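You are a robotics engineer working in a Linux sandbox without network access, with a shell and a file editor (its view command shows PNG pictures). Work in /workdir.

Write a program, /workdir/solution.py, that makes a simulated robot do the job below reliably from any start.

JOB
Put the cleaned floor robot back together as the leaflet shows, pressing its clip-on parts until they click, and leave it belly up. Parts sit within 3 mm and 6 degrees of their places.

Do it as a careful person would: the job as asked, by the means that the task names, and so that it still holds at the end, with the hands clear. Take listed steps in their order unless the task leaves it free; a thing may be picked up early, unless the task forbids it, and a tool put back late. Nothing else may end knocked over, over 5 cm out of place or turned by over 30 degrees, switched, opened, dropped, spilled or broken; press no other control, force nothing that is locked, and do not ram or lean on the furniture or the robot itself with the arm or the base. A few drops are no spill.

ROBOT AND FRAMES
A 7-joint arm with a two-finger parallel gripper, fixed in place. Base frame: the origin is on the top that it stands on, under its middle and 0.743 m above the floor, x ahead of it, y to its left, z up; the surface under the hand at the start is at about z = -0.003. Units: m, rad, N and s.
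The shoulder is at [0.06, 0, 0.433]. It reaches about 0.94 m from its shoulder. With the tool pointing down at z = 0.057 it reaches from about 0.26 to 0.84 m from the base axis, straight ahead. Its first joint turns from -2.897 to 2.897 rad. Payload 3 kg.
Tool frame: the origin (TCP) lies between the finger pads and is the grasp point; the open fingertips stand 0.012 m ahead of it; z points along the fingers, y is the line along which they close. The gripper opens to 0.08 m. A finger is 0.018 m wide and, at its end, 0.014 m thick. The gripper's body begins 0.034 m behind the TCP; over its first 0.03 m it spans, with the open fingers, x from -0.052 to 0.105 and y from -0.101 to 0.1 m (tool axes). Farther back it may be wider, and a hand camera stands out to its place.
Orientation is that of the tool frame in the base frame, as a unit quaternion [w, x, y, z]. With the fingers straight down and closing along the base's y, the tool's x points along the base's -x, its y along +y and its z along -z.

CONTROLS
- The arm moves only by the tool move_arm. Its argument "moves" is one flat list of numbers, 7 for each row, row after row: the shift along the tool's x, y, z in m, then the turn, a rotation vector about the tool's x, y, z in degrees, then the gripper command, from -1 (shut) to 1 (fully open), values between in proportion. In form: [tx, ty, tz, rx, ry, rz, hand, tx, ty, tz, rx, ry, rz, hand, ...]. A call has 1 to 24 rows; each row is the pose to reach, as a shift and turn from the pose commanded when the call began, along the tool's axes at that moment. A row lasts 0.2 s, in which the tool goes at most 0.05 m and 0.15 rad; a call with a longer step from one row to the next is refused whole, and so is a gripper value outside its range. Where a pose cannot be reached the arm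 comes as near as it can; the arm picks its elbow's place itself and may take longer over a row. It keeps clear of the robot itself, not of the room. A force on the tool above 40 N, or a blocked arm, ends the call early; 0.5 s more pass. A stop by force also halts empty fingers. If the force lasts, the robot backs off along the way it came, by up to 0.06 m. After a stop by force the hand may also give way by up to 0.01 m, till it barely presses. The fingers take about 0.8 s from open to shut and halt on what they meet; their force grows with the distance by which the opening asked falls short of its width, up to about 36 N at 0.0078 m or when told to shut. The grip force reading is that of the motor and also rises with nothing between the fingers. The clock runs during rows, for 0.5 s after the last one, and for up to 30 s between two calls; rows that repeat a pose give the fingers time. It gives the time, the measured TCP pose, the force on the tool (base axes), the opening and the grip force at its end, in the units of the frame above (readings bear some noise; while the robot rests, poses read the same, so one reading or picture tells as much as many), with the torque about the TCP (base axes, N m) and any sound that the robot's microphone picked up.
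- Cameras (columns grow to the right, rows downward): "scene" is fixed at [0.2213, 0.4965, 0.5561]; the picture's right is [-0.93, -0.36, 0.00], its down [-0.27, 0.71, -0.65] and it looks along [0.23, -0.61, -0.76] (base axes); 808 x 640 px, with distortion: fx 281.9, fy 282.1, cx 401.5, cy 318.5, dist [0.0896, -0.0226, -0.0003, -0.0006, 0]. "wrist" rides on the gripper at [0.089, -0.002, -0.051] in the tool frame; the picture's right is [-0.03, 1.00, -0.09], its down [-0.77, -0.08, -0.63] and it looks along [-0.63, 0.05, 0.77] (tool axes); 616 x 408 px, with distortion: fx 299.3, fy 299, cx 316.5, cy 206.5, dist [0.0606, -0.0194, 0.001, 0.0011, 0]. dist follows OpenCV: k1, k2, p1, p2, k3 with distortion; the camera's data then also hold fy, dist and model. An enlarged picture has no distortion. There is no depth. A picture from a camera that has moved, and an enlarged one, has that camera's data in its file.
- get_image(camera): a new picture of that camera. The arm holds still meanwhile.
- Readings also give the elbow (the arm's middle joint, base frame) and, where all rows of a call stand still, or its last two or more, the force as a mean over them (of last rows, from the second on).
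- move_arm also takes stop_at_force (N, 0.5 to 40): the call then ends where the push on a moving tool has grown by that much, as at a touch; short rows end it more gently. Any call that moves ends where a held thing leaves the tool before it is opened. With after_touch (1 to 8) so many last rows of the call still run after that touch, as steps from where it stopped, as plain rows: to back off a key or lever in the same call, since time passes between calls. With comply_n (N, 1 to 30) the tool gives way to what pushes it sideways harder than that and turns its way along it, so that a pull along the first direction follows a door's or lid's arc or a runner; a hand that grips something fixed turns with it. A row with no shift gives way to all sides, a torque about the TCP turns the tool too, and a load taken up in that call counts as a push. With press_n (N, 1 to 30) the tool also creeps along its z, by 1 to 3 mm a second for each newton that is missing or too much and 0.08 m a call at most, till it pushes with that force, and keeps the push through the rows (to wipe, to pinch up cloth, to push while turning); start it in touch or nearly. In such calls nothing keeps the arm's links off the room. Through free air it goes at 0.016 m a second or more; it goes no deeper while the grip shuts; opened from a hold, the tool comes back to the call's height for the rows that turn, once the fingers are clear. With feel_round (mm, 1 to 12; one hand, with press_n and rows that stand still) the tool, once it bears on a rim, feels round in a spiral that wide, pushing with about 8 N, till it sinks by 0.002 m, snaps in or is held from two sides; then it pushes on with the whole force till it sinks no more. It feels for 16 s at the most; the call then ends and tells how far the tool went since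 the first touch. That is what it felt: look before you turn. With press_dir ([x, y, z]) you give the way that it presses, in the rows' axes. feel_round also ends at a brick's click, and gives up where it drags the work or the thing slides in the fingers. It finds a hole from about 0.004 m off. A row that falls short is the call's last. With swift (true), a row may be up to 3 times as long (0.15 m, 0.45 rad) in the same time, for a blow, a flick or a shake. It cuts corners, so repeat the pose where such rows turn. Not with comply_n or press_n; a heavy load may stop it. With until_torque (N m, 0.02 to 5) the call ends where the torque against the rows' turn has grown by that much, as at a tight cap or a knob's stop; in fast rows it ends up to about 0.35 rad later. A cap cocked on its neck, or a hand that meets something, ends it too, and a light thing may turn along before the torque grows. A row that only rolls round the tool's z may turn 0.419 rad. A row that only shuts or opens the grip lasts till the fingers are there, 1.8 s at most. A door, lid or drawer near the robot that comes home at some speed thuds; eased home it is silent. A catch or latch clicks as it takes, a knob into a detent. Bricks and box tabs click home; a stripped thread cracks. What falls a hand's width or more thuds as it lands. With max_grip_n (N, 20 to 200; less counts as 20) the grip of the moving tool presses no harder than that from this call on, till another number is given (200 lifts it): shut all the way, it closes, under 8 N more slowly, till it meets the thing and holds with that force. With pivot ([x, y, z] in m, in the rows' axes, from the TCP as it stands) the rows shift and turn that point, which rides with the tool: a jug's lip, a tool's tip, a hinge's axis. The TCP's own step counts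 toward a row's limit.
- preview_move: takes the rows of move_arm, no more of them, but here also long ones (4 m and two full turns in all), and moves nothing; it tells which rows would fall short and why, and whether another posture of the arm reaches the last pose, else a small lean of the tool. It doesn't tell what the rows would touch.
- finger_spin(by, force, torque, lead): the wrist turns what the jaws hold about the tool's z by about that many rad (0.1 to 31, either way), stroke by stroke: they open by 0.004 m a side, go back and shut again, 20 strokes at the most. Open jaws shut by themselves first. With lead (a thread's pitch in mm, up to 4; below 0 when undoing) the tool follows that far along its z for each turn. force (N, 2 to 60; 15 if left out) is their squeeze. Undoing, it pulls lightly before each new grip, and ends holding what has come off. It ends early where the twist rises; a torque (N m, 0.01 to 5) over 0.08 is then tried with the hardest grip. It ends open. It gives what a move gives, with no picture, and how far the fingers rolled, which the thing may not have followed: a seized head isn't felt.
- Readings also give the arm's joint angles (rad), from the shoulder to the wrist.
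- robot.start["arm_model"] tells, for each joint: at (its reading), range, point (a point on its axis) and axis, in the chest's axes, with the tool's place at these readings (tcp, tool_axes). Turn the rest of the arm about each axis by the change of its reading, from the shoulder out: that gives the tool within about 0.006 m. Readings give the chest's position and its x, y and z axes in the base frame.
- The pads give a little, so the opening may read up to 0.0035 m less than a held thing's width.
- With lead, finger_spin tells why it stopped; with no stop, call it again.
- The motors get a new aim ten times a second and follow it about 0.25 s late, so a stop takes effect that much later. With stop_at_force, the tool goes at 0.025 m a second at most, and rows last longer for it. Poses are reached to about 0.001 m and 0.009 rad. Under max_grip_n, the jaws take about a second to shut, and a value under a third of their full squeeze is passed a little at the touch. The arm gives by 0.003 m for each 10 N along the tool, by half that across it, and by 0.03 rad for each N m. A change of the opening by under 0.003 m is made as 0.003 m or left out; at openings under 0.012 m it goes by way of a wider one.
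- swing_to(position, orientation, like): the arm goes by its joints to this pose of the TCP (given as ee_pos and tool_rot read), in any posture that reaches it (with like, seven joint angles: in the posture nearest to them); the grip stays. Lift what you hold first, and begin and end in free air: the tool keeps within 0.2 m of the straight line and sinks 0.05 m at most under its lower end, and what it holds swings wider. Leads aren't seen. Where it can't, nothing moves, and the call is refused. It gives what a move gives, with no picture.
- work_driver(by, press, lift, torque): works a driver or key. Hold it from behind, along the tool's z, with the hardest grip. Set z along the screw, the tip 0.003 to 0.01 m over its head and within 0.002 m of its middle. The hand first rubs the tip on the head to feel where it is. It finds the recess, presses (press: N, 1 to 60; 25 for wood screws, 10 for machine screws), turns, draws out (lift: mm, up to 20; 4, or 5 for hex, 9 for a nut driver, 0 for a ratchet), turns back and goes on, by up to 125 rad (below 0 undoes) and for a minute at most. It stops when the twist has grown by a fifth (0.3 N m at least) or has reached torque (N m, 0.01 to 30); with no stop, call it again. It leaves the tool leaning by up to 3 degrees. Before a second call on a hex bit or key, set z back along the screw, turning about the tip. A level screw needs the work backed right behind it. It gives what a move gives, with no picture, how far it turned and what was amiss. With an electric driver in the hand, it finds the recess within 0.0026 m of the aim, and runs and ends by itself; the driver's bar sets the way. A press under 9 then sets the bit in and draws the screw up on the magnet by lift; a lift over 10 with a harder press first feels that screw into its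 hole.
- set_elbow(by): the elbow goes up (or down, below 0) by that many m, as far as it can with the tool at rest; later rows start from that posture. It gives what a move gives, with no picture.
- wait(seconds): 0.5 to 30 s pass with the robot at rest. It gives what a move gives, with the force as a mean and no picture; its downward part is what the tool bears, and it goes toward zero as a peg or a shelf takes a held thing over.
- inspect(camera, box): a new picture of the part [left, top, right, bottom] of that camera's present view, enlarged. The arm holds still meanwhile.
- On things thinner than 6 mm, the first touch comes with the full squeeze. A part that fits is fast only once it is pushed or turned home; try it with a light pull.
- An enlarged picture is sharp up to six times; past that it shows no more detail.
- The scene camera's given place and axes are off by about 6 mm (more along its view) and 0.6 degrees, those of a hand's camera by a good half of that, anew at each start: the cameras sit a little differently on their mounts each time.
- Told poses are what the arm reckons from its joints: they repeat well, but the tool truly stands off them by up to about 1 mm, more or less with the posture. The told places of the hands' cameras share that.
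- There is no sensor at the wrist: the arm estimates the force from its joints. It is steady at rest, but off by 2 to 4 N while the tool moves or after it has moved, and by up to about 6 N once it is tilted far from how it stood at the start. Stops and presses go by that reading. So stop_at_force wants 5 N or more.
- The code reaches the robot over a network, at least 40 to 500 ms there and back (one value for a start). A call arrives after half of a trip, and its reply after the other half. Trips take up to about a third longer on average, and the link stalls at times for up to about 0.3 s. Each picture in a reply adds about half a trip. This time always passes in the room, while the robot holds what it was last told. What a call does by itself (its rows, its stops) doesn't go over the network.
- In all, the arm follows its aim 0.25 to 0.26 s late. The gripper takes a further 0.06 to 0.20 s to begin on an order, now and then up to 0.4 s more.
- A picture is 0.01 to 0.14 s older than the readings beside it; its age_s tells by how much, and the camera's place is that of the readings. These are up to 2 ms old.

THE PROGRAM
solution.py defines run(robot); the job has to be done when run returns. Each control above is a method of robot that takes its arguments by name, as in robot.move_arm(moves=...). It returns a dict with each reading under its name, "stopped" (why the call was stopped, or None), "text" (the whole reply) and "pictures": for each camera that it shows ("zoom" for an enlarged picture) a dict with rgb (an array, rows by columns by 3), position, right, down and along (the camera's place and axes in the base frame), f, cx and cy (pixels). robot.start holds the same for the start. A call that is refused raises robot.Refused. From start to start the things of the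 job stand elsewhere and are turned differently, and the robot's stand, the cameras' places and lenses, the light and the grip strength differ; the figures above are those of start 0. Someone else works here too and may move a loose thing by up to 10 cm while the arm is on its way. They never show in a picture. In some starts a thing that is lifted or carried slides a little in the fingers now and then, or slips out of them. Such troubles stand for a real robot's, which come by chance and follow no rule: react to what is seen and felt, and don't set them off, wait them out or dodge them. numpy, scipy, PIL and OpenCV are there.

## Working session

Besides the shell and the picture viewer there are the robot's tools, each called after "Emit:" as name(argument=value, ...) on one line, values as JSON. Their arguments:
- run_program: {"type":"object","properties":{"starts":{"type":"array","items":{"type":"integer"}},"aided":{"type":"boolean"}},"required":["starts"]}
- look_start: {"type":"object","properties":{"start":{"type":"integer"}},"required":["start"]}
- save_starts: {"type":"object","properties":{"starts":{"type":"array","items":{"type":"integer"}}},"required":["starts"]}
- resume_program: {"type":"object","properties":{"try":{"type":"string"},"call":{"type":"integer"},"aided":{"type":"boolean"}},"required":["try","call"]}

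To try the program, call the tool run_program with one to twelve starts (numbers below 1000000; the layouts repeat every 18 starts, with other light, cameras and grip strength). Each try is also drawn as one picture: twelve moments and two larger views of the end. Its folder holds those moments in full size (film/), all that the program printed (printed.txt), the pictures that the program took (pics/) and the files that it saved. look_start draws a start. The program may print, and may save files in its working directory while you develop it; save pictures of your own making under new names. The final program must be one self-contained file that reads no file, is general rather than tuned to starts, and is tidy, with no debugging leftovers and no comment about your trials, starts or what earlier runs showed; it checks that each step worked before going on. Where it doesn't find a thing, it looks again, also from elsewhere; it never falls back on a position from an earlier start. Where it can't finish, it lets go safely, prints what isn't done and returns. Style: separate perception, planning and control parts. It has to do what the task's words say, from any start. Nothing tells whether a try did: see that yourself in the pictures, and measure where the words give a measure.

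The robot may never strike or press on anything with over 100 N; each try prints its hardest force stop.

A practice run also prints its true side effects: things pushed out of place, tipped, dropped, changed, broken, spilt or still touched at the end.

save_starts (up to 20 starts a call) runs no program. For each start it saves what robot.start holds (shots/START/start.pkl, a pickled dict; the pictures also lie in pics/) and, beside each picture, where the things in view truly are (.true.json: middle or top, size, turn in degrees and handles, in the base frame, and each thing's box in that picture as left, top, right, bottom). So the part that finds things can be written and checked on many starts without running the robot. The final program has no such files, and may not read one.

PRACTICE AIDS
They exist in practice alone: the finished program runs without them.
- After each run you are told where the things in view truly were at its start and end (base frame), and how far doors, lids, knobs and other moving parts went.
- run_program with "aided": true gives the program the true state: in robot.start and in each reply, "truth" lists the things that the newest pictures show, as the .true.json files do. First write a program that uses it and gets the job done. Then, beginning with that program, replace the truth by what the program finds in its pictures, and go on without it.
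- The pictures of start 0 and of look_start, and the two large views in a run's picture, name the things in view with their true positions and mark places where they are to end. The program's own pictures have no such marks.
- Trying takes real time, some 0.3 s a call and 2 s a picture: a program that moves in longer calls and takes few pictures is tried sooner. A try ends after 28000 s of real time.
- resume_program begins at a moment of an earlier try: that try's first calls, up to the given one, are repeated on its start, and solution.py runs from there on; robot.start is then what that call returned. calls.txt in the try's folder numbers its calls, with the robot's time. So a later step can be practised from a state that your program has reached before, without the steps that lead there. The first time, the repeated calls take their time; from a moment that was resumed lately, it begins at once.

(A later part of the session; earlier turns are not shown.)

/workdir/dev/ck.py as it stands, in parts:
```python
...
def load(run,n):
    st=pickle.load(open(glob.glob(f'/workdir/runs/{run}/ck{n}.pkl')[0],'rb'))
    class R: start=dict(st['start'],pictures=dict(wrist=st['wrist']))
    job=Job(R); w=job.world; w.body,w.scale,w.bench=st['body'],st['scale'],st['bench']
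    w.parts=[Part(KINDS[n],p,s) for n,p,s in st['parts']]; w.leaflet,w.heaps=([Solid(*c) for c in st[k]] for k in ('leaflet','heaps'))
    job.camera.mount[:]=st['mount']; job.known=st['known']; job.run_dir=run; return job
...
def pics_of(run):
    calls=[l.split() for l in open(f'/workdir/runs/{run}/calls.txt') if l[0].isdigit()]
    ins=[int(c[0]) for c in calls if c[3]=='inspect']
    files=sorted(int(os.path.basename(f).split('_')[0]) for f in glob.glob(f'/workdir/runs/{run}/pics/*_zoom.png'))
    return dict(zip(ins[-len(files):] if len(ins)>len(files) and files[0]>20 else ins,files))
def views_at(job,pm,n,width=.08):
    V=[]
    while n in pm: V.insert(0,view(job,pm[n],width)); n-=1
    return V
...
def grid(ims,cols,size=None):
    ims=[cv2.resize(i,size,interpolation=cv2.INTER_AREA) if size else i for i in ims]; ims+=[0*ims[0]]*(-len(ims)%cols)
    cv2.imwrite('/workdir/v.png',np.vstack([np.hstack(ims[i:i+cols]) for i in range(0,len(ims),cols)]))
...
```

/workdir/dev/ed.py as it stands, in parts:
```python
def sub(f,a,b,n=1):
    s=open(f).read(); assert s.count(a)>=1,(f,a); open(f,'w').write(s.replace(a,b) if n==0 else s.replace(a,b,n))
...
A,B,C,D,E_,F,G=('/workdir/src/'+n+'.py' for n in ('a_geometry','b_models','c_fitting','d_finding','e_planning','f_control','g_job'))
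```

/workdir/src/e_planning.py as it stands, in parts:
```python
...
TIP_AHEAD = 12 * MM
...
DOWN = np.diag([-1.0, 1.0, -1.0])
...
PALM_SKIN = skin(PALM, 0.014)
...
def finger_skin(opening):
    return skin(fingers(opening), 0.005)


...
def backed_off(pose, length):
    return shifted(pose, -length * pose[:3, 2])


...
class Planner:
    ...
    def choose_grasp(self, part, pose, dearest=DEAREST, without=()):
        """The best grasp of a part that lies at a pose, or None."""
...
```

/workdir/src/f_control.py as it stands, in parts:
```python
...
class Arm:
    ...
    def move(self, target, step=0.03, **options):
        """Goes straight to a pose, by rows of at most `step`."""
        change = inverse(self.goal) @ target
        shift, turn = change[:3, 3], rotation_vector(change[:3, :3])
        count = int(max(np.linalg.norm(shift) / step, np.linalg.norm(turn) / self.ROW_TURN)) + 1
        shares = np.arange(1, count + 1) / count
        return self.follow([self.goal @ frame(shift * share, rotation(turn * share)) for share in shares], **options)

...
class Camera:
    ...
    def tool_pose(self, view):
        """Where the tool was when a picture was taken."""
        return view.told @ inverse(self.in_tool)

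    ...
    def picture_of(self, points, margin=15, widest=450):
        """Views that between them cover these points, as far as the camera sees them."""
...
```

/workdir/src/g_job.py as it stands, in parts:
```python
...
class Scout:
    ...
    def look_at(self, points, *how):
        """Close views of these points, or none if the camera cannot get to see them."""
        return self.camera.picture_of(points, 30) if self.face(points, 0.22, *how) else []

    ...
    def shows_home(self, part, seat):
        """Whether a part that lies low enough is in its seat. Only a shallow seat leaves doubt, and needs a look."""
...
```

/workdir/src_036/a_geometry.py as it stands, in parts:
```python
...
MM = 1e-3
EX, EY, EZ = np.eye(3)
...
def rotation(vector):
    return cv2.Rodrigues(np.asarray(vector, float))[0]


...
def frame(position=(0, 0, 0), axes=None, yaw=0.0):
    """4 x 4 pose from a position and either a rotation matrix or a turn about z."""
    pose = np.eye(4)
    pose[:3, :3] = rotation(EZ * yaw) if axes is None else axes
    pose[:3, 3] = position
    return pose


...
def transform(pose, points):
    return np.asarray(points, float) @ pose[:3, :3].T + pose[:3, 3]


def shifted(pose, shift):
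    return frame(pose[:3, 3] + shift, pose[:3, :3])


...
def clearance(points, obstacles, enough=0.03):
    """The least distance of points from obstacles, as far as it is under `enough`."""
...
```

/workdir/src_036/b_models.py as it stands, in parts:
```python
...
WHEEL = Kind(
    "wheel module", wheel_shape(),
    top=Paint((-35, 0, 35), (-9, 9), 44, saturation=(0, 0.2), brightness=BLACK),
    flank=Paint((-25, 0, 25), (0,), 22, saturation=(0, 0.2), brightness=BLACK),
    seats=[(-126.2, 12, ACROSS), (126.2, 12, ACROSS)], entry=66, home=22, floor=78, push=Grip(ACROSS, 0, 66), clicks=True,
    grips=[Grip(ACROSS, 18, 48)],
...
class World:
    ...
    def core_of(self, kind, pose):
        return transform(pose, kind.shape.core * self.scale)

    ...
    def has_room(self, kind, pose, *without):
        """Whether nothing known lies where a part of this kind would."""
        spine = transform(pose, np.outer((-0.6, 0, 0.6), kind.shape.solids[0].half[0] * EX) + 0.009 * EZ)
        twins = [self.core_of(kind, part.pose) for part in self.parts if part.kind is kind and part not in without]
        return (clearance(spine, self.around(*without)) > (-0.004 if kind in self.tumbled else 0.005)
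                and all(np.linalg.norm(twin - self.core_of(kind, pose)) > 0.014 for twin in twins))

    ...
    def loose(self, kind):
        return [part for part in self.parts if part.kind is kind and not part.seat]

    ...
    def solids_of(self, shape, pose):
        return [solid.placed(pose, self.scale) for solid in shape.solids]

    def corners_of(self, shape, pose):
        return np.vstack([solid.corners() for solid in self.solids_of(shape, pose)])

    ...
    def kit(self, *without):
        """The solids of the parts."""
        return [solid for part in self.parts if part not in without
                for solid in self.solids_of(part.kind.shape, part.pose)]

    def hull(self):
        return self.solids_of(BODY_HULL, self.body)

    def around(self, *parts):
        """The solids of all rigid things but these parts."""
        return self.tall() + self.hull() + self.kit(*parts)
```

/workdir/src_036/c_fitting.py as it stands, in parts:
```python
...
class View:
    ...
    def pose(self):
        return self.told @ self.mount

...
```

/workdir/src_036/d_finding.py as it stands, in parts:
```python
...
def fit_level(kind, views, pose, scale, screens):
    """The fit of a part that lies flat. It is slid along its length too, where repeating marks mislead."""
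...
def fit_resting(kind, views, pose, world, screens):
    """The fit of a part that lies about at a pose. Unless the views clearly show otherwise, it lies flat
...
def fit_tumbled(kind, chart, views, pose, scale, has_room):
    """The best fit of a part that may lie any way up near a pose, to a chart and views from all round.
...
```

```bash
cd /workdir && grep -n "CLIP" src/*.py | head; grep -n "^CLIP" -B1 -A12 src/b_models.py; grep -n "class Handle" -A14 src/b_models.py; grep -n "def clip_shape" -A14 src/b_models.py
```

```text
src/b_models.py:332:CLIP = Kind(
src/b_models.py:392:LEAFLET_ORDER = [BATTERY, COVER, ROLLER, CLIP, GUARD, WHEEL, DUST_BOX, MESH, FILTER, MOP, SIDE_BRUSH, CASTER]
331-    handles=[Handle(EY, 31, (-55, 0, 55), (0,), (16,))])
332:CLIP = Kind(
333-    "axle clip", clip_shape(),
334-    top=Paint((-8, 0, 8), (-2, 2), 18, YELLOW, (0.28, 2), (0.9, 3)), flank=Paint((-8, 0, 8), (0,), 9, YELLOW, (0.28, 2)),
335-    seats=[(-93.1, 12, ACROSS), (93.1, 12, ACROSS)], entry=66, home=60, floor=66, push=Grip(ALONG, 0, 18), clicks=True,
336-    grips=[Grip(ALONG, 30, 8), Grip(ACROSS, 17, 5, seats=False)],
337-    handles=[Handle(EX, 30, (0,), (-3, 3), (6, 12)), Handle(EY, 17, (-8, 0, 8), (0,), (6, 12))])
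338-GUARD = Kind(
339-    "brush guard", guard_shape(),
340-    top=Paint((0,), (-9, 0, 9), 23, ORANGE, (0.3, 2)), flank=Paint((-60, -20, 20, 60), (-33.5, 33.5), 5),
341-    seats=[(0, 12, 0)], entry=66, home=63, floor=66, push=Grip(ACROSS, 0, 23), clicks=True,
342-    grips=[Grip(ALONG, 14, 13.6), Grip(ACROSS, 32, 13.6), Grip(ALONG, 4.2, 2.5, ((77, 0), (-77, 0)), seats=False),
343-           Grip(ACROSS, 7, 2.5, tuple(product((-59, -24, 24, 59), (-33.5, 33.5))), seats=False)],
344-    handles=[Handle(EY, 74, (-65, 0, 65), (0,), (5,)), Handle(EZ, 10.5, (-60, 60), (-33.5, 33.5), (5.25,))])
273:class Handle:
274-    """Where the fingers can take a part that has tumbled: the axis along which they close, the width
275-    between them and a grid of points to close on."""
276-    axis: np.ndarray
277-    width: float
278-    xs: tuple
279-    ys: tuple
280-    zs: tuple
281-
282-
283-@dataclass(eq=False)
284-class Kind:
285-    """A kind of part, coloured `top` from above and `flank` otherwise. `seats` are its places
286-    (x, y, turn) in the body. Its underside is at `entry` as it meets the rim of its seat and at `home`
287-    once it sits; gripping fingers have to stay above `floor`. `push` is where fingertips press it home.
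188:def clip_shape():
189-    shape = Shape(1.0).box((0, 0, 9), (30, 17, 18), 1.2)
190-    for x in (-6, 0, 6):
191-        shape.rectangle((x, 0, 18.2), (1.4, 12), weight=0.4)
192-    return shape
193-
194-
195-def guard_shape():
196-    shape = Shape().box((0, 0, 17.3), (14, 32, 11.4), 2).box((0, 0, 10.6), (16, 62, 2), 0.3, weight=0.5)
197-    for side in (-1, 1):
198-        shape.box((0, side * 33.5, 5.25), (158, 7, 10.5), 0.6)
199-        shape.box((side * 77, 0, 5.25), (4.2, 60, 10.5), 0.6)
200-        shape.box((side * 42, 0, 10.6), (4, 62, 2), 0.3, weight=0.5)
201-    return shape
202-
```

```bash
cd /workdir && ./lg 036_start134 "wheel|40|stopped.*force|DROP" 170 | head -60
```

```text
43 43: spotted wheel module 0.947 {-0.6 0.8 -1.6|0 t1} 
49 63: spotted wheel module 0.928 {1.3 -0.4 -2.9|-0 t0} 
79 125: DROPPING battery pack 0.206 <248.8 -82.8 92.7|2.9 -5.7 126.0> 
92 140: doubtful battery pack 0.975 {-2.4 3.7 -4.2|-0 t8} 
132 296: release at 40.28 0 
140 310: SEATED battery pack 0 {-0.1 0.2 2.7|0 t0} 
140 310: ---- checkpoint 
188 400:   > stopped in row 5: touch 
188 400: pushed brush roller -1.15 [-0.9 -1.4 1.1] 
189 401: SEATED brush roller 0 {0.7 0 2.0|0 t0} 
189 401: ---- checkpoint 
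192 406: examined axle clip 0.963 0.963 1 {0 0.5 1.3|-0 t0}  #22
192 406: grasp axle clip 0.00154 0 True 0.0298 0.046 
211 440: SEATED axle clip 1 {-0.1 0.5 1.1|0 t0} 
211 440: ---- checkpoint 
223 466: DROPPING axle clip 0.25 <-263.2 -21.9 93.5|-1.6 -1.0 67.0> 
257 550: grasp axle clip 0.401 0.295 True 0.0298 0.046 
292 655: DROPPING brush guard 0.786 <-58.7 83.6 91.1|0.1 0 171.9> 
300 665: relocated 0.853 <0.5 -0.1 -0.5|0 -0.1 0>  #40
360 940: examined wheel module 0.916 0.979 1 {-0.6 0 1.0|0 t0}  #47
360 940: grasp wheel module 0.00782 0 True 0.0179 0.034 
370 960: DROPPING wheel module 0.7 <-156.1 9.0 93.6|0 -0.1 98.9> 
371 962: TROUBLE wheel module let go on purpose 
383 974: doubtful wheel module 0.925 {30.9 5.8 18.4|-80 t88} 
393 1023: examined wheel module 0.861 0.878 1 {32.1 6.0 32.7|-81 t90}  #51
405 1076: examined wheel module 0.9 0.926 1 {0.4 0.6 0.5|-0 t0}  #52
405 1076: grasp wheel module 0.00616 0 True 0.0179 0.034 
407 1097: confirm 0.937 0.994 1 {0.4 0.6 0.5|-0 t0}  #53
429 1138:   ~ moved wheel module [-1 0 -3] 0 t1 
430 1140:   ~ moved wheel module [0 0 -3] 0 t1 
430 1140:   bears [-0.7 -0.3 12.7] [0.84 -0.32 4.3] 
431 1142:   ~ moved wheel module [0 0 -3] 0 t1 
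432 1143:   ~ moved wheel module [0 0 -4] 0 t1 
434 1146: pushed wheel module -0.631 [-0.4 -1.1 0.9] 
435 1148: SEATED wheel module 1 {-0.2 -0.2 0.6|0 t0} 
446 1169: examined wheel module 0.864 0.864 1 {32.2 5.9 33.0|-81 t91}  #57
455 1222:   ~ moved wheel module [15 23 0] 4 t90 
455 1222: dragged wheel module [0.025 0.0433 0] [1.1 -0.9 4.6] <-20.2 -12.9 0.3|0 -0.2 -0.2> 
462 1240:   posture [0.814 0.209 -0.131 2.86 -0.0172 -0.16 0.057] [0.904 0.216 -0.311 2.85 -0.398 -0.159 0.358] 
467 1247: examined wheel module 0.951 0.951 1 {32.9 4.8 32.9|-82 t90}  #58
469 1272: grasp wheel module 7.01 2.11 False 0.065 0.07 
474 1282:   > stopped in row 10: the force on the tool passed its limit at 40 N (the readings are from after the stop) 
474 1282: TROUBLE wheel module the fingers met something 
491 1310: examined wheel module 0.93 0.93 1 {33.0 4.8 33.0|-81 t90}  #61
497 1348:   > stopped in row 3: the force on the tool passed its limit at 40 N (the readings are from after the stop) 
497 1348: dragged wheel module [0.025 0.0433 0] [0.8 -0.7 0.2] <23.2 40.6 -0.1|0 0 0> 
509 1370: examined wheel module 0.948 0.948 1 {32.5 5.6 32.9|-82 t90}  #62
511 1393: grasp wheel module 7.21 2.05 False 0.065 0.07 
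516 1404:   > stopped in row 8: touch 
516 1404: TROUBLE wheel module the fingers met something 
534 1435: examined wheel module 0.941 0.941 1 {32.4 5.6 33.0|-82 t90}  #65
540 1472:   ~ moved wheel module [3 4 0] -13 t90 
540 1472:   > stopped in row 4: touch 
540 1472: dragged wheel module [0.025 0.0433 0] [0.8 -0.3 2.9] <22.8 39.0 0.3|0 0 -0.1> 
552 1495: examined wheel module 0.946 0.946 1 {32.0 5.4 33.0|-82 t90}  #66
558 1531:   ~ moved wheel module [8 12 0] 224 t90 
558 1531: dragged wheel module [0.025 0.0433 0] [0.6 1.2 3.4] <16.7 28.4 0.4|0.2 0 -0.3> 
570 1553: examined wheel module 0.946 0.946 1 {32.8 4.6 32.9|-83 t90}  #67
576 1585:   ~ moved wheel module [5 7 0] -58 t90 
576 1585: dragged wheel module [0.025 0.0433 0] [-0.1 -1 3.1] <29.3 31.7 0.2|0 0 0> 
```

```bash
cd /workdir && ./lgr 036_start134 467 760 170 | grep -v "checkpoint\|relocated\|bears\|posture" | head -90
```

```text
467 1247: examined wheel module 0.951 0.951 1 {32.9 4.8 32.9|-82 t90}  #58
469 1272: rest <475.0 300.0 5.9|0 0 -23.5> 
469 1272: grasp wheel module 7.01 2.11 False 0.065 0.07 
471 1276: confirm 0.949 0.963 1 {32.9 4.8 33.0|-82 t90}  #59
474 1282:   > stopped in row 10: the force on the tool passed its limit at 40 N (the readings are from after the stop) 
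474 1282: TROUBLE wheel module the fingers met something 
491 1310: examined wheel module 0.93 0.93 1 {33.0 4.8 33.0|-81 t90}  #61
495 1345:   > stopped in row 5: touch 
496 1346: drags [-0.2 -1.5 6] <0.1 -0.5 0.3|0 -0.2 0> 
497 1348:   > stopped in row 3: the force on the tool passed its limit at 40 N (the readings are from after the stop) 
497 1348: dragged wheel module [0.025 0.0433 0] [0.8 -0.7 0.2] <23.2 40.6 -0.1|0 0 0> 
509 1370: examined wheel module 0.948 0.948 1 {32.5 5.6 32.9|-82 t90}  #62
511 1393: rest <450.0 300.0 5.9|0 0 -83.5> 
511 1393: grasp wheel module 7.21 2.05 False 0.065 0.07 
513 1399: confirm 0.95 0.952 1 {32.4 5.6 32.9|-82 t90}  #63
516 1404:   > stopped in row 8: touch 
516 1404: TROUBLE wheel module the fingers met something 
534 1435: examined wheel module 0.941 0.941 1 {32.4 5.6 33.0|-82 t90}  #65
538 1470:   > stopped in row 5: touch 
539 1471: drags [-0.2 -0.4 5] <0.1 -0.2 0.3|0 0 0> 
540 1472:   ~ moved wheel module [3 4 0] -13 t90 
540 1472:   > stopped in row 4: touch 
540 1472: dragged wheel module [0.025 0.0433 0] [0.8 -0.3 2.9] <22.8 39.0 0.3|0 0 -0.1> 
552 1495: examined wheel module 0.946 0.946 1 {32.0 5.4 33.0|-82 t90}  #66
556 1528:   > stopped in row 6: touch 
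557 1529: drags [-1.6 -1.9 9.6] <-0.3 0 0.3|0.2 0 -0.3> 
558 1531:   ~ moved wheel module [8 12 0] 224 t90 
558 1531:   > stopped in row 6: touch 
558 1531: dragged wheel module [0.025 0.0433 0] [0.6 1.2 3.4] <16.7 28.4 0.4|0.2 0 -0.3> 
570 1553: examined wheel module 0.946 0.946 1 {32.8 4.6 32.9|-83 t90}  #67
574 1583:   > stopped in row 5: touch 
575 1584: drags [-0.1 -0.1 5.4] <-0.3 -0.2 0.1|0 0 0> 
576 1585:   ~ moved wheel module [5 7 0] -58 t90 
576 1585:   > stopped in row 4: touch 
576 1585: dragged wheel module [0.025 0.0433 0] [-0.1 -1 3.1] <29.3 31.7 0.2|0 0 0> 
588 1607: examined wheel module 0.951 0.951 1 {32.5 4.8 33.2|-83 t90}  #68
590 1628: rest <500.0 275.0 5.8|0 0 -23.8> 
590 1628: grasp wheel module 6.41 1.9 False 0.065 0.08 
592 1632: confirm 0.952 0.973 1 {32.5 4.8 33.2|-83 t90}  #69
594 1636:   > stopped in row 9: the force on the tool passed its limit at 40 N (the readings are from after the stop) 
594 1636: TROUBLE wheel module the fingers met something 
609 1661: examined wheel module 0.948 0.948 1 {32.3 4.8 33.0|-83 t90}  #71
611 1682: rest <500.0 275.0 6.1|0 0 -23.8> 
611 1682: grasp wheel module 6.38 1.98 False 0.065 0.08 
613 1686: confirm 0.948 0.968 1 {32.3 4.8 33.0|-83 t90}  #72
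615 1690:   > stopped in row 8: the force on the tool passed its limit at 40 N (the readings are from after the stop) 
615 1690: TROUBLE wheel module the fingers met something 
630 1716: examined wheel module 0.948 0.948 1 {32.5 4.8 33.1|-83 t90}  #74
632 1738: rest <350.0 375.0 6.0|0 0 36.2> 
632 1738: grasp wheel module 6.59 1.86 False 0.065 0.08 
634 1743: confirm 0.946 0.955 1 {32.5 4.9 33.1|-83 t90}  #75
636 1747:   > stopped in row 9: touch 
638 1750: gripped 0.0648 0.065 [1.4 -0.7 0.9] 
640 1751: in hand 0.986 0.759 <-0.1 -0.2 -0.3|-0.3 -0.2 0.1> {-15.0 29.9 32.8|25 t90}  #76
646 1766: set down <-5.9 0.2 1.4|-0.1 0.1 0.1> [-2.9 -1.5 5.2] 
647 1767:   ~ moved wheel module [-5 5 -3] 0 t90 
661 1792: examined wheel module 0.942 0.942 1 {33.7 -0.3 33.9|48 t90}  #77
663 1814: rest <375.0 425.0 6.0|0 0 -6.3> 
663 1814: grasp wheel module 3.61 0 False 0.031 0.047 
665 1818: confirm 0.943 0.952 1 {33.6 -0.3 33.9|25 t90}  #78
669 1826: gripped 0.0307 0.031 [1 0.4 -0.3] 
671 1828: in hand 0.982 0.705 <-0.4 -0.1 -0.6|0.2 0.7 0.1> {33.4 0.2 33.8|7 t89}  #79
677 1842:   > stopped in row 7: touch 
677 1842: set down <-1.1 0.1 0.4|0.1 0.6 0> [3 -1.9 2] 
678 1844:   ~ moved wheel module [6 0 -6] 0 t0 
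691 1869: examined wheel module 0.867 0.917 1 {0.9 -0.6 0.6|-0 t0}  #80
691 1869: grasp wheel module 0.0313 0 True 0.0179 0.034 
694 1894: confirm 0.929 0.985 1 {0.9 -0.7 0.7|-0 t0}  #81
698 1907: gripped 0.0178 0.0179 [-0.7 0.1 1.3] 
700 1909: in hand 0.997 0.641 <-0.3 0 -0.3|0.4 0.1 0.1> {1.1 -0.4 0.1|-0 t1}  #82
703 1912: in hand 0.996 0.692 <0.3 0.1 -0.1|0 -0.2 -0.1> {0 -0.6 1.0|0 t0}  #83
703 1912: body 0.997 0.0731 <-0.1 -0.2 0|0 0 0.1> 2  #84
705 1917:   at 61.5 for 61 [1.6 0.1 -0.5] 
706 1920:   > stopped in row 10: touch 
706 1920: release at 38.45 0 
711 1928:   > stopped in row 5: touch 
715 1934:   ~ moved wheel module [0 0 -6] 0 t1 
716 1936:   ~ moved wheel module [-1 0 -3] 0 t1 
717 1938:   ~ moved wheel module [0 0 -3] 0 t1 
718 1940:   ~ moved wheel module [0 0 -3] 0 t1 
718 1940:   > heard: snap 
719 1941: pushed wheel module -0.052 [1.1 -0.7 0.7] 
720 1942: SEATED wheel module 1 {0.4 -0.7 0.4|0 t0} 
723 1947: examined dust box 0.96 0.96 1 {0.1 1.6 -0.3|-1 t5}  #85
723 1947: grasp dust box 0.0206 0 True 0.0497 0.066 
725 1955: confirm 0.963 0.975 1 {0.8 1.9 0.8|-0 t6}  #86
729 1965: gripped 0.0492 0.0497 [0.3 -1.7 2.8] 
731 1966: in hand 0.996 0.62 <0.3 -0.2 -0.4|0.7 -0.4 0> {0 2.6 0.6|-0 t6}  #87
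735 1973: in hand 0.996 0.682 <0.1 0.4 -0.1|-0.3 0 -0.6> {0.3 0.1 1.4|-0 t0}  #88
735 1973: body 0.981 0.0795 <0.1 -0.2 0.2|-0.1 0.1 0.1> 2  #89
```

```bash
cd /workdir && ls runs/036_start134 | grep ck | tr '\n' ' '; grep -n "^47[0-5] \|^49[5-8] \|^59[2-5] " runs/036_start134/calls.txt | cut -c1-220; grep -n "def tall" -B3 -A12 src/b_models.py; grep -n "STAND" src/*.py; tail -30 runs/036_start134/printed.txt | cut -c1-200
```

```text
ck1041.pkl ck1067.pkl ck140.pkl ck163.pkl ck189.pkl ck211.pkl ck231.pkl ck278.pkl ck300.pkl ck357.pkl ck378.pkl ck435.pkl ck456.pkl ck481.pkl ck498.pkl ck524.pkl ck541.pkl ck559.pkl ck577.pkl ck599.pkl ck620.pkl ck648.pkl ck67.pkl ck679.pkl ck720.pkl ck746.pkl ck771.pkl ck799.pkl ck831.pkl ck853.pkl ck87.pkl ck903.pkl ck936.pkl ck957.pkl 470:470 1276.1 s swing_to
471:471 1276.4 s inspect
472:472 1278.5 s move_arm
473:473 1279.4 s move_arm
474:474 1282.0 s move_arm
475:475 1283.4 s move_arm
495:495 1345.4 s move_arm
496:496 1346.3 s move_arm
497:497 1347.5 s move_arm
498:498 1349.1 s move_arm
592:592 1632.0 s inspect
593:593 1633.4 s move_arm
594:594 1636.0 s move_arm
595:595 1637.4 s move_arm
481-    def footprint(self, shape, pose):
482-        return cv2.convexHull(self.corners_of(shape, pose)[:, :2].astype(np.float32))
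483-
484:    def tall(self):
485-        return self.STAND + self.leaflet
486-
487-    def kit(self, *without):
488-        """The solids of the parts."""
489-        return [solid for part in self.parts if part not in without
490-                for solid in self.solids_of(part.kind.shape, part.pose)]
491-
492-    def hull(self):
493-        return self.solids_of(BODY_HULL, self.body)
494-
495-    def around(self, *parts):
496-        """The solids of all rigid things but these parts."""
src/b_models.py:408:    STAND = [block((-210, 152), (-128, 218), (82, 102)),
src/b_models.py:485:        return self.STAND + self.leaflet
src/d_finding.py:142:    poses = Chart(views, frame(middle), (0.6, 0.6), 3 * MM, World.STAND).candidates(BODY, 0.96, (0, 2 * np.pi), 3)
src/d_finding.py:143:    fits = [fit_shape(BODY, views, pose, 0.96, FLAT, (10, 7, 5, 3, 2), World.STAND, 0.03) for pose in poses]
src/d_finding.py:164:    fits = [fit_shape(LEAFLET, views, poses[k], 1.0, FLAT, (25, 15, 8, 5, 3), world.STAND + world.hull(), 0.005)
battery pack: let go on purpose
axle clip: let go on purpose
brush guard: let go on purpose
wheel module: let go on purpose
wheel module: the fingers met something
wheel module: the fingers met something
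wheel module: the fingers met something
wheel module: the fingers met something
side brush: let go on purpose
ball caster: let go on purpose
ball caster: the fingers met something
All parts are home.
```

```bash
cd /workdir && sed -n 403,416p src/b_models.py; cat > dev/q3.py <<'E'
exec(open('/workdir/dev/ck.py').read())
run='036_start134'; pm=pics_of(run)
ims=[]
for ck,n in ((481,471),(599,592),(620,613)):
    job=load(run,ck); pl=job.planner; w=job.world
    part=w.loose(WHEEL)[0]
    V=views_at(job,pm,n); t=job.camera.tool_pose(V[0]); print(part.pose[:3,3],w.core_of(WHEEL,part.pose),'\n',t)
    for d in (0,0.02,0.035,0.045):
        tt=backed_off(t,-d)
        print(d,[round(clearance(transform(tt,P),S)*1e3,1) for P in (PALM_SKIN,finger_skin(0.08 if n>500 else 0.07)) for S in (w.STAND,w.leaflet,w.hull(),w.kit(part),w.solids_of(WHEEL.shape,part.pose))])
    ims.append(V[0].rgb[:,:,::-1])
grid(ims,3,(520,345))
E
python3 dev/q3.py
```

```text
    drags: int = 0


class World:
    """What is known of the bench. Parts of the kinds in `tumbled` may lie anywhere and any way up."""
    STAND = [block((-210, 152), (-128, 218), (82, 102)),
             Solid(frame((0, 0, 0.04)), np.array([0.122, 0.122, 0.05]), True),
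             Solid(frame((0.06, 0, 0.32)), np.array([0.085, 0.085, 0.22]), True),
             Solid(frame((-0.155, 0.175, 0.6)), np.array([0.04, 0.04, 0.5]), True)]

    def __init__(self):
        self.body, self.scale = np.eye(4), 1.0
        self.parts, self.leaflet, self.heaps = [], [], []
        self.bench, self.tumbled = None, set()
[0.385 0.247 0.021] [0.381 0.279 0.021] 
 [[-0.973 -0.114  0.202  0.371]
 [-0.113  0.994  0.016  0.278]
 [-0.202 -0.007 -0.979  0.075]
 [ 0.     0.     0.     1.   ]]
0 [30.0, 30.0, 30.0, np.float64(26.3), 30.0, 30.0, 30.0, np.float64(14.9), 30.0, np.float64(24.9)]
0.02 [30.0, 30.0, np.float64(13.4), np.float64(11.3), 30.0, 30.0, 30.0, np.float64(8.0), 30.0, np.float64(5.9)]
0.035 [30.0, 30.0, np.float64(1.3), np.float64(10.4), 30.0, 30.0, 30.0, np.float64(1.6), 30.0, np.float64(2.2)]
0.045 [30.0, 30.0, np.float64(0.7), np.float64(10.4), np.float64(23.0), 30.0, 30.0, np.float64(1.7), 30.0, np.float64(2.2)]
[0.402 0.272 0.022] [0.399 0.305 0.021] 
 [[-0.973 -0.108  0.206  0.389]
 [-0.106  0.994  0.017  0.304]
 [-0.206 -0.005 -0.978  0.075]
 [ 0.     0.     0.     1.   ]]
0 [30.0, 30.0, 30.0, 30.0, 30.0, 30.0, 30.0, 30.0, 30.0, np.float64(25.9)]
0.02 [30.0, 30.0, np.float64(13.4), 30.0, 30.0, 30.0, 30.0, np.float64(25.7), 30.0, np.float64(8.8)]
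0.035 [30.0, 30.0, np.float64(0.9), 30.0, 30.0, 30.0, 30.0, np.float64(22.2), 30.0, np.float64(7.0)]
0.045 [30.0, 30.0, np.float64(0.9), 30.0, np.float64(23.1), 30.0, 30.0, np.float64(22.3), 30.0, np.float64(6.8)]
[0.402 0.273 0.021] [0.399 0.305 0.021] 
 [[-0.973 -0.111  0.201  0.389]
 [-0.109  0.994  0.02   0.304]
 [-0.202 -0.002 -0.979  0.07 ]
 [ 0.     0.     0.     1.   ]]
0 [30.0, 30.0, np.float64(27.9), 30.0, 30.0, 30.0, 30.0, 30.0, 30.0, np.float64(21.3)]
0.02 [30.0, 30.0, np.float64(8.3), 30.0, 30.0, 30.0, 30.0, np.float64(23.4), 30.0, np.float64(7.0)]
0.035 [30.0, 30.0, np.float64(0.7), 30.0, np.float64(28.2), 30.0, 30.0, np.float64(22.0), 30.0, np.float64(6.9)]
0.045 [30.0, 30.0, np.float64(0.0), np.float64(29.7), np.float64(18.5), 30.0, 30.0, np.float64(22.1), 30.0, np.float64(6.2)]
```

View /workdir/v.png

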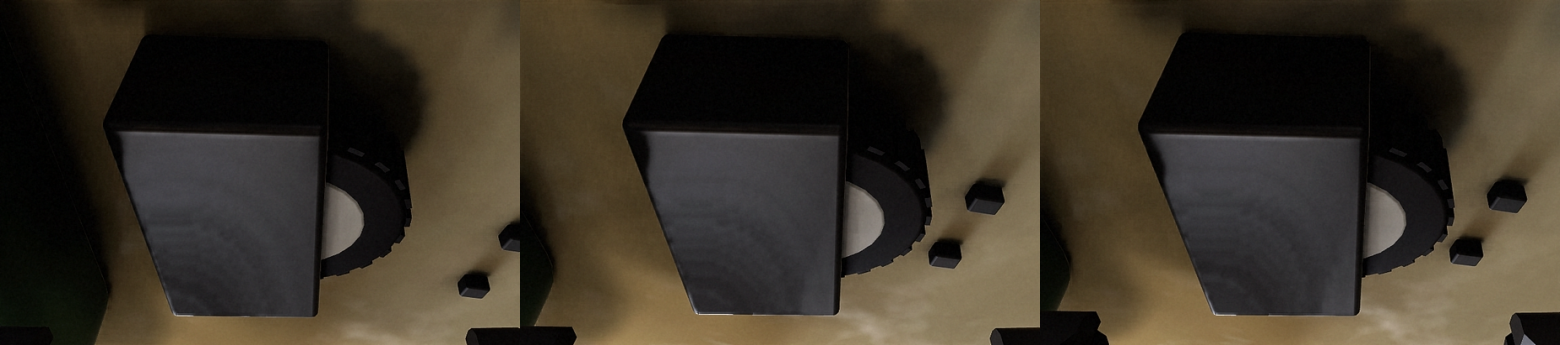

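```bash
cd /workdir && cat build.py && python3 build.py && wc solution.py && grep -n -i "log(\|off(\|checkpoint\|DEV\|open(\|truth\|pickle\|start [0-9]\|trial\|debug" solution.py | grep -v backed_off; cat > dev/lint.py <<'E'
import ast,re,collections
s=open('/workdir/solution.py').read(); t=ast.parse(s)
uses=collections.Counter()
for n in ast.walk(t):
    if isinstance(n,ast.Name) and isinstance(n.ctx,ast.Load): uses[n.id]+=1
    if isinstance(n,ast.Attribute) and isinstance(n.ctx,ast.Load): uses[n.attr]+=1
defs=set()
for n in ast.walk(t):
    if isinstance(n,(ast.FunctionDef,ast.ClassDef)): defs.add(n.name)
    if isinstance(n,(ast.Import,ast.ImportFrom)): defs|={(a.asname or a.name).split('.')[0] for a in n.names}
    if isinstance(n,ast.Name) and isinstance(n.ctx,ast.Store): defs.add(n.id)
    if isinstance(n,ast.Attribute) and isinstance(n.ctx,ast.Store): defs.add(n.attr)
    if isinstance(n,ast.arg): defs.add(n.arg)
print('unused',sorted(d for d in defs if not uses[d]))
import builtins
print('undefined',sorted({n.id for n in ast.walk(t) if isinstance(n,ast.Name) and n.id not in defs and not hasattr(builtins,n.id)}))
for f in ast.walk(t):
    if isinstance(f,ast.FunctionDef):
        L={n.id for n in ast.walk(f) if isinstance(n,ast.Name) and isinstance(n.ctx,ast.Load)}
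        S={n.id for n in ast.walk(f) if isinstance(n,ast.Name) and isinstance(n.ctx,ast.Store)}|{a.arg for a in f.args.args}
        u=S-L-{'_','self'}
        if u: print('local',f.name,u)
import symtable
def walk(tb,G):
    for sy in tb.get_symbols():
        if sy.is_global() and sy.is_referenced() and sy.get_name() not in G and not hasattr(builtins,sy.get_name()): print('global?',tb.get_name(),sy.get_name())
    for c in tb.get_children(): walk(c,G)
top=symtable.symtable(s,'s','exec'); walk(top,{x.get_name() for x in top.get_symbols() if x.is_assigned() or x.is_imported() or x.is_namespace()})
print('longest',sorted(len(l) for l in s.splitlines())[-8:])
E
python3 dev/lint.py
```

```text
import sys,glob,re
src=''.join(open(f).read() for f in sorted(glob.glob('/workdir/src/[a-z]_*.py')))
if len(sys.argv)>1:
    src+='\n\n'+'\n'.join(open(f'/workdir/dev/{n}.py').read() for n in sys.argv[1:] if '/' not in n)
    src+='\nRESUME=%r\n'%next(('/workdir/'+n for n in sys.argv[1:] if '/' in n),None)
else:
    src=''.join(l for l in src.splitlines(True) if not l.rstrip().endswith('# DEV'))
compile(src,'solution.py','exec');open('/workdir/solution.py','w').write(src);print(len(src.splitlines()),'lines')
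2310 lines
  2310  14057 117554 solution.py
unused ['_', '__init__']
undefined []
longest [131, 132, 134, 134, 135, 135, 140, 151]
```

```bash
cd /workdir && cat src/a_geometry.py | head -80; grep -n "#" solution.py | grep -v "# =====" | cut -c1-170
```

```text
"""Reassembles the floor robot in the order of its leaflet.

Perception fits edge models of the body and its parts to pictures of the hand camera, which
it calibrates on the body. Planning picks reachable, collision-free views, grasps and paths.
Control moves the arm. The job part strings these together and checks every step.
"""
from contextlib import suppress
from dataclasses import dataclass, field, replace
from functools import cached_property, lru_cache
from itertools import cycle, islice, product

import cv2
import numpy as np
from scipy import fft, ndimage
from scipy.spatial.distance import cdist
from scipy.spatial.transform import Rotation

# ======================================================================================
# Geometry
# ======================================================================================

MM = 1e-3
EX, EY, EZ = np.eye(3)


def unit(v):
    v = np.asarray(v, float)
    return v / np.maximum(np.linalg.norm(v, axis=-1, keepdims=True), 1e-12)


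def rotation(vector):
    return cv2.Rodrigues(np.asarray(vector, float))[0]


def rotation_vector(matrix):
    """Axis times angle of a rotation matrix, exact for small angles too."""
    half = 0.5 * (matrix - matrix.T)[[2, 0, 1], [1, 2, 0]]
    if np.trace(matrix) > 2.9999:
        return half
    return cv2.Rodrigues(np.ascontiguousarray(matrix))[0].ravel()


def frame(position=(0, 0, 0), axes=None, yaw=0.0):
    """4 x 4 pose from a position and either a rotation matrix or a turn about z."""
    pose = np.eye(4)
    pose[:3, :3] = rotation(EZ * yaw) if axes is None else axes
    pose[:3, 3] = position
    return pose


def inverse(pose):
    return np.linalg.inv(pose)


def transform(pose, points):
    return np.asarray(points, float) @ pose[:3, :3].T + pose[:3, 3]


def shifted(pose, shift):
    return frame(pose[:3, 3] + shift, pose[:3, :3])


def yaw_of(pose):
    return np.arctan2(pose[1, 0], pose[0, 0])


def tilt_of(pose):
    return np.arccos(np.clip(pose[2, 2], -1, 1))


def wrap(angle, period=2 * np.pi):
    return (angle + period / 2) % period - period / 2


def distance(a, b):
    return np.linalg.norm(a[:3, 3] - b[:3, 3])


def angle_between(a, b):
    return np.arccos(np.clip((np.sum(a[:3, :3] * b[:3, :3]) - 1) / 2, -1, 1))
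19:# Geometry
194:# Models of the kit, in mm at nominal size; one common scale is measured on the body
693:# Perception: pictures and model fitting
887:# Perception: finding things
1166:# Planning: reach, clearance, routes, viewpoints and grasps
1644:# Control: the arm and its camera
1920:# The job: looking around
2138:# The job: assembly
```

```bash
cd /workdir && awk 'length>130 {print FILENAME": "FNR": "$0}' src/*.py | grep -v "# DEV"
```

```text
src/c_fitting.py: 134:     with the shape (its own by default); `reaches` are the search widths in mm. With `calibrate` the camera mount shared by the views is corrected too.
src/e_planning.py: 151:             cost = 0.1 * min(rank, 1) + (not seats) * (1 + 0.005 * np.hypot(*place)) + abs(pitch) + 2 * abs(lean) + 50 * abs(aside)
src/e_planning.py: 394:         eased = others and self.choose_grasp(part, part.pose, grasp.cost - 0.6 * grasp.crowding if grasp else self.DEAREST, others)
src/e_planning.py: 419:             start = backed_off(frame(spot, rotation(EZ * turn) @ DOWN @ rotation(EY * pitch)), TIP_AHEAD + 9 * MM * abs(np.tan(pitch)))
src/e_planning.py: 465:             for turn in np.radians(sorted(range(-150, 181, 30), key=abs)) if clearance(place[None, :3, 3], obstacles) > 0.025 else ():
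src/f_control.py: 200:         if arm.move(backed_off(start, 0.005), 0.005, stop_at_force=9) and not arm.move(shifted(start, -0.008 * EZ), 0.002, stop_at_force=6):
src/g_job.py: 146:                 fit = (fit_tumbled(kind, chart, views, part.pose, world.scale, lambda *where: world.has_room(*where, part)) if tumbled
src/g_job.py: 186:         views = self.camera.picture_of(np.vstack([world.corners_of(shape, pose) for pose in (self.arm.pose @ hand.held, rim)]), 90)
src/g_job.py: 201:         fit = fit_level(kind, self.look_at(world.corners_of(kind.shape, home), 0, (0, 0.25)), home, world.scale, world.around(part))
src/g_job.py: 333:         while not (self.arm.latched > latched or (not kind.clicks and -3.5 < heights[-1] < 2.5 and self.scout.shows_home(part, seat))):
```

```bash
cd /workdir && sed -n 128,137p src/c_fitting.py; cat > /tmp/e.py <<'E'
exec(open('/workdir/dev/ed.py').read())
sub(C,"in mm. With `calibrate` the camera mount","in mm.\n    With `calibrate` the camera mount")
sub(E_,"""            cost = 0.1 * min(rank, 1) + (not seats) * (1 + 0.005 * np.hypot(*place)) + abs(pitch) + 2 * abs(lean) + 50 * abs(aside)
""","""            cost = (0.1 * min(rank, 1) + (not seats) * (1 + 0.005 * np.hypot(*place))
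                    + abs(pitch) + 2 * abs(lean) + 50 * abs(aside))
""")
sub(E_,"""        eased = others and self.choose_grasp(part, part.pose, grasp.cost - 0.6 * grasp.crowding if grasp else self.DEAREST, others)
""","""        worthwhile = grasp.cost - 0.6 * grasp.crowding if grasp else self.DEAREST
        eased = others and self.choose_grasp(part, part.pose, worthwhile, others)
""")
sub(E_,"""            start = backed_off(frame(spot, rotation(EZ * turn) @ DOWN @ rotation(EY * pitch)), TIP_AHEAD + 9 * MM * abs(np.tan(pitch)))
""","""            axes = rotation(EZ * turn) @ DOWN @ rotation(EY * pitch)
            start = backed_off(frame(spot, axes), TIP_AHEAD + 9 * MM * abs(np.tan(pitch)))
""")
sub(E_,"""            for turn in np.radians(sorted(range(-150, 181, 30), key=abs)) if clearance(place[None, :3, 3], obstacles) > 0.025 else ():
""","""            if clearance(place[None, :3, 3], obstacles) <= 0.025:
                continue
            for turn in np.radians(sorted(range(-150, 181, 30), key=abs)):
""")
sub(F,"""        if arm.move(backed_off(start, 0.005), 0.005, stop_at_force=9) and not arm.move(shifted(start, -0.008 * EZ), 0.002, stop_at_force=6):
""","""        came_near = arm.move(backed_off(start, 0.005), 0.005, stop_at_force=9)
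        if came_near and not arm.move(shifted(start, -0.008 * EZ), 0.002, stop_at_force=6):
""")
sub(G,"""                fit = (fit_tumbled(kind, chart, views, part.pose, world.scale, lambda *where: world.has_room(*where, part)) if tumbled
                       else fit_resting(kind, views, fit.pose, world, screens))
""","""                if tumbled:
                    fit = fit_tumbled(kind, chart, views, part.pose, world.scale, lambda *where: world.has_room(*where, part))
                else:
                    fit = fit_resting(kind, views, fit.pose, world, screens)
""")
sub(G,"""        views = self.camera.picture_of(np.vstack([world.corners_of(shape, pose) for pose in (self.arm.pose @ hand.held, rim)]), 90)
""","""        corners = np.vstack([world.corners_of(shape, pose) for pose in (self.arm.pose @ hand.held, rim)])
        views = self.camera.picture_of(corners, 90)
""")
sub(G,"""        fit = fit_level(kind, self.look_at(world.corners_of(kind.shape, home), 0, (0, 0.25)), home, world.scale, world.around(part))
""","""        views = self.look_at(world.corners_of(kind.shape, home), 0, (0, 0.25))
        fit = fit_level(kind, views, home, world.scale, world.around(part))
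""")
sub(G,"""        while not (self.arm.latched > latched or (not kind.clicks and -3.5 < heights[-1] < 2.5 and self.scout.shows_home(part, seat))):
""","""        while self.arm.latched <= latched:
            if not kind.clicks and -3.5 < heights[-1] < 2.5 and self.scout.shows_home(part, seat):
                break
""")
E
python3 /tmp/e.py && python3 build.py && python3 dev/lint.py && rm -rf src_037 && cp -r src src_037; df -h /workdir | tail -1; free -g | head -2
```

```text
def fit_shape(shape, views, pose, scale, slack=FREE, reaches=(6, 4, 2.5, 1.5, 0.8), screens=(),
              scale_slack=0.0, calibrate=False, pivot=None):
    """Moves a shape's pose till its edges lie on those in the views.

    `slack` is how far the pose may be off along and about the axes of `pivot`, a frame that rides
    with the shape (its own by default); `reaches` are the search widths in mm. With `calibrate` the camera mount shared by the views is corrected too.
    Each place from which pictures were taken may be off a little, as the arm's poses are.
    """
    places = [tuple(np.round(view.told[:3, 3] / 0.005)) for view in views]
2323 lines
unused ['_', '__init__']
undefined []
longest [128, 129, 129, 129, 130, 130, 130, 130]
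/dev/vda        252G   12G   70G  15% /
               total        used        free      shared  buff/cache   available
Mem:               3           0           3           0           0           3
```

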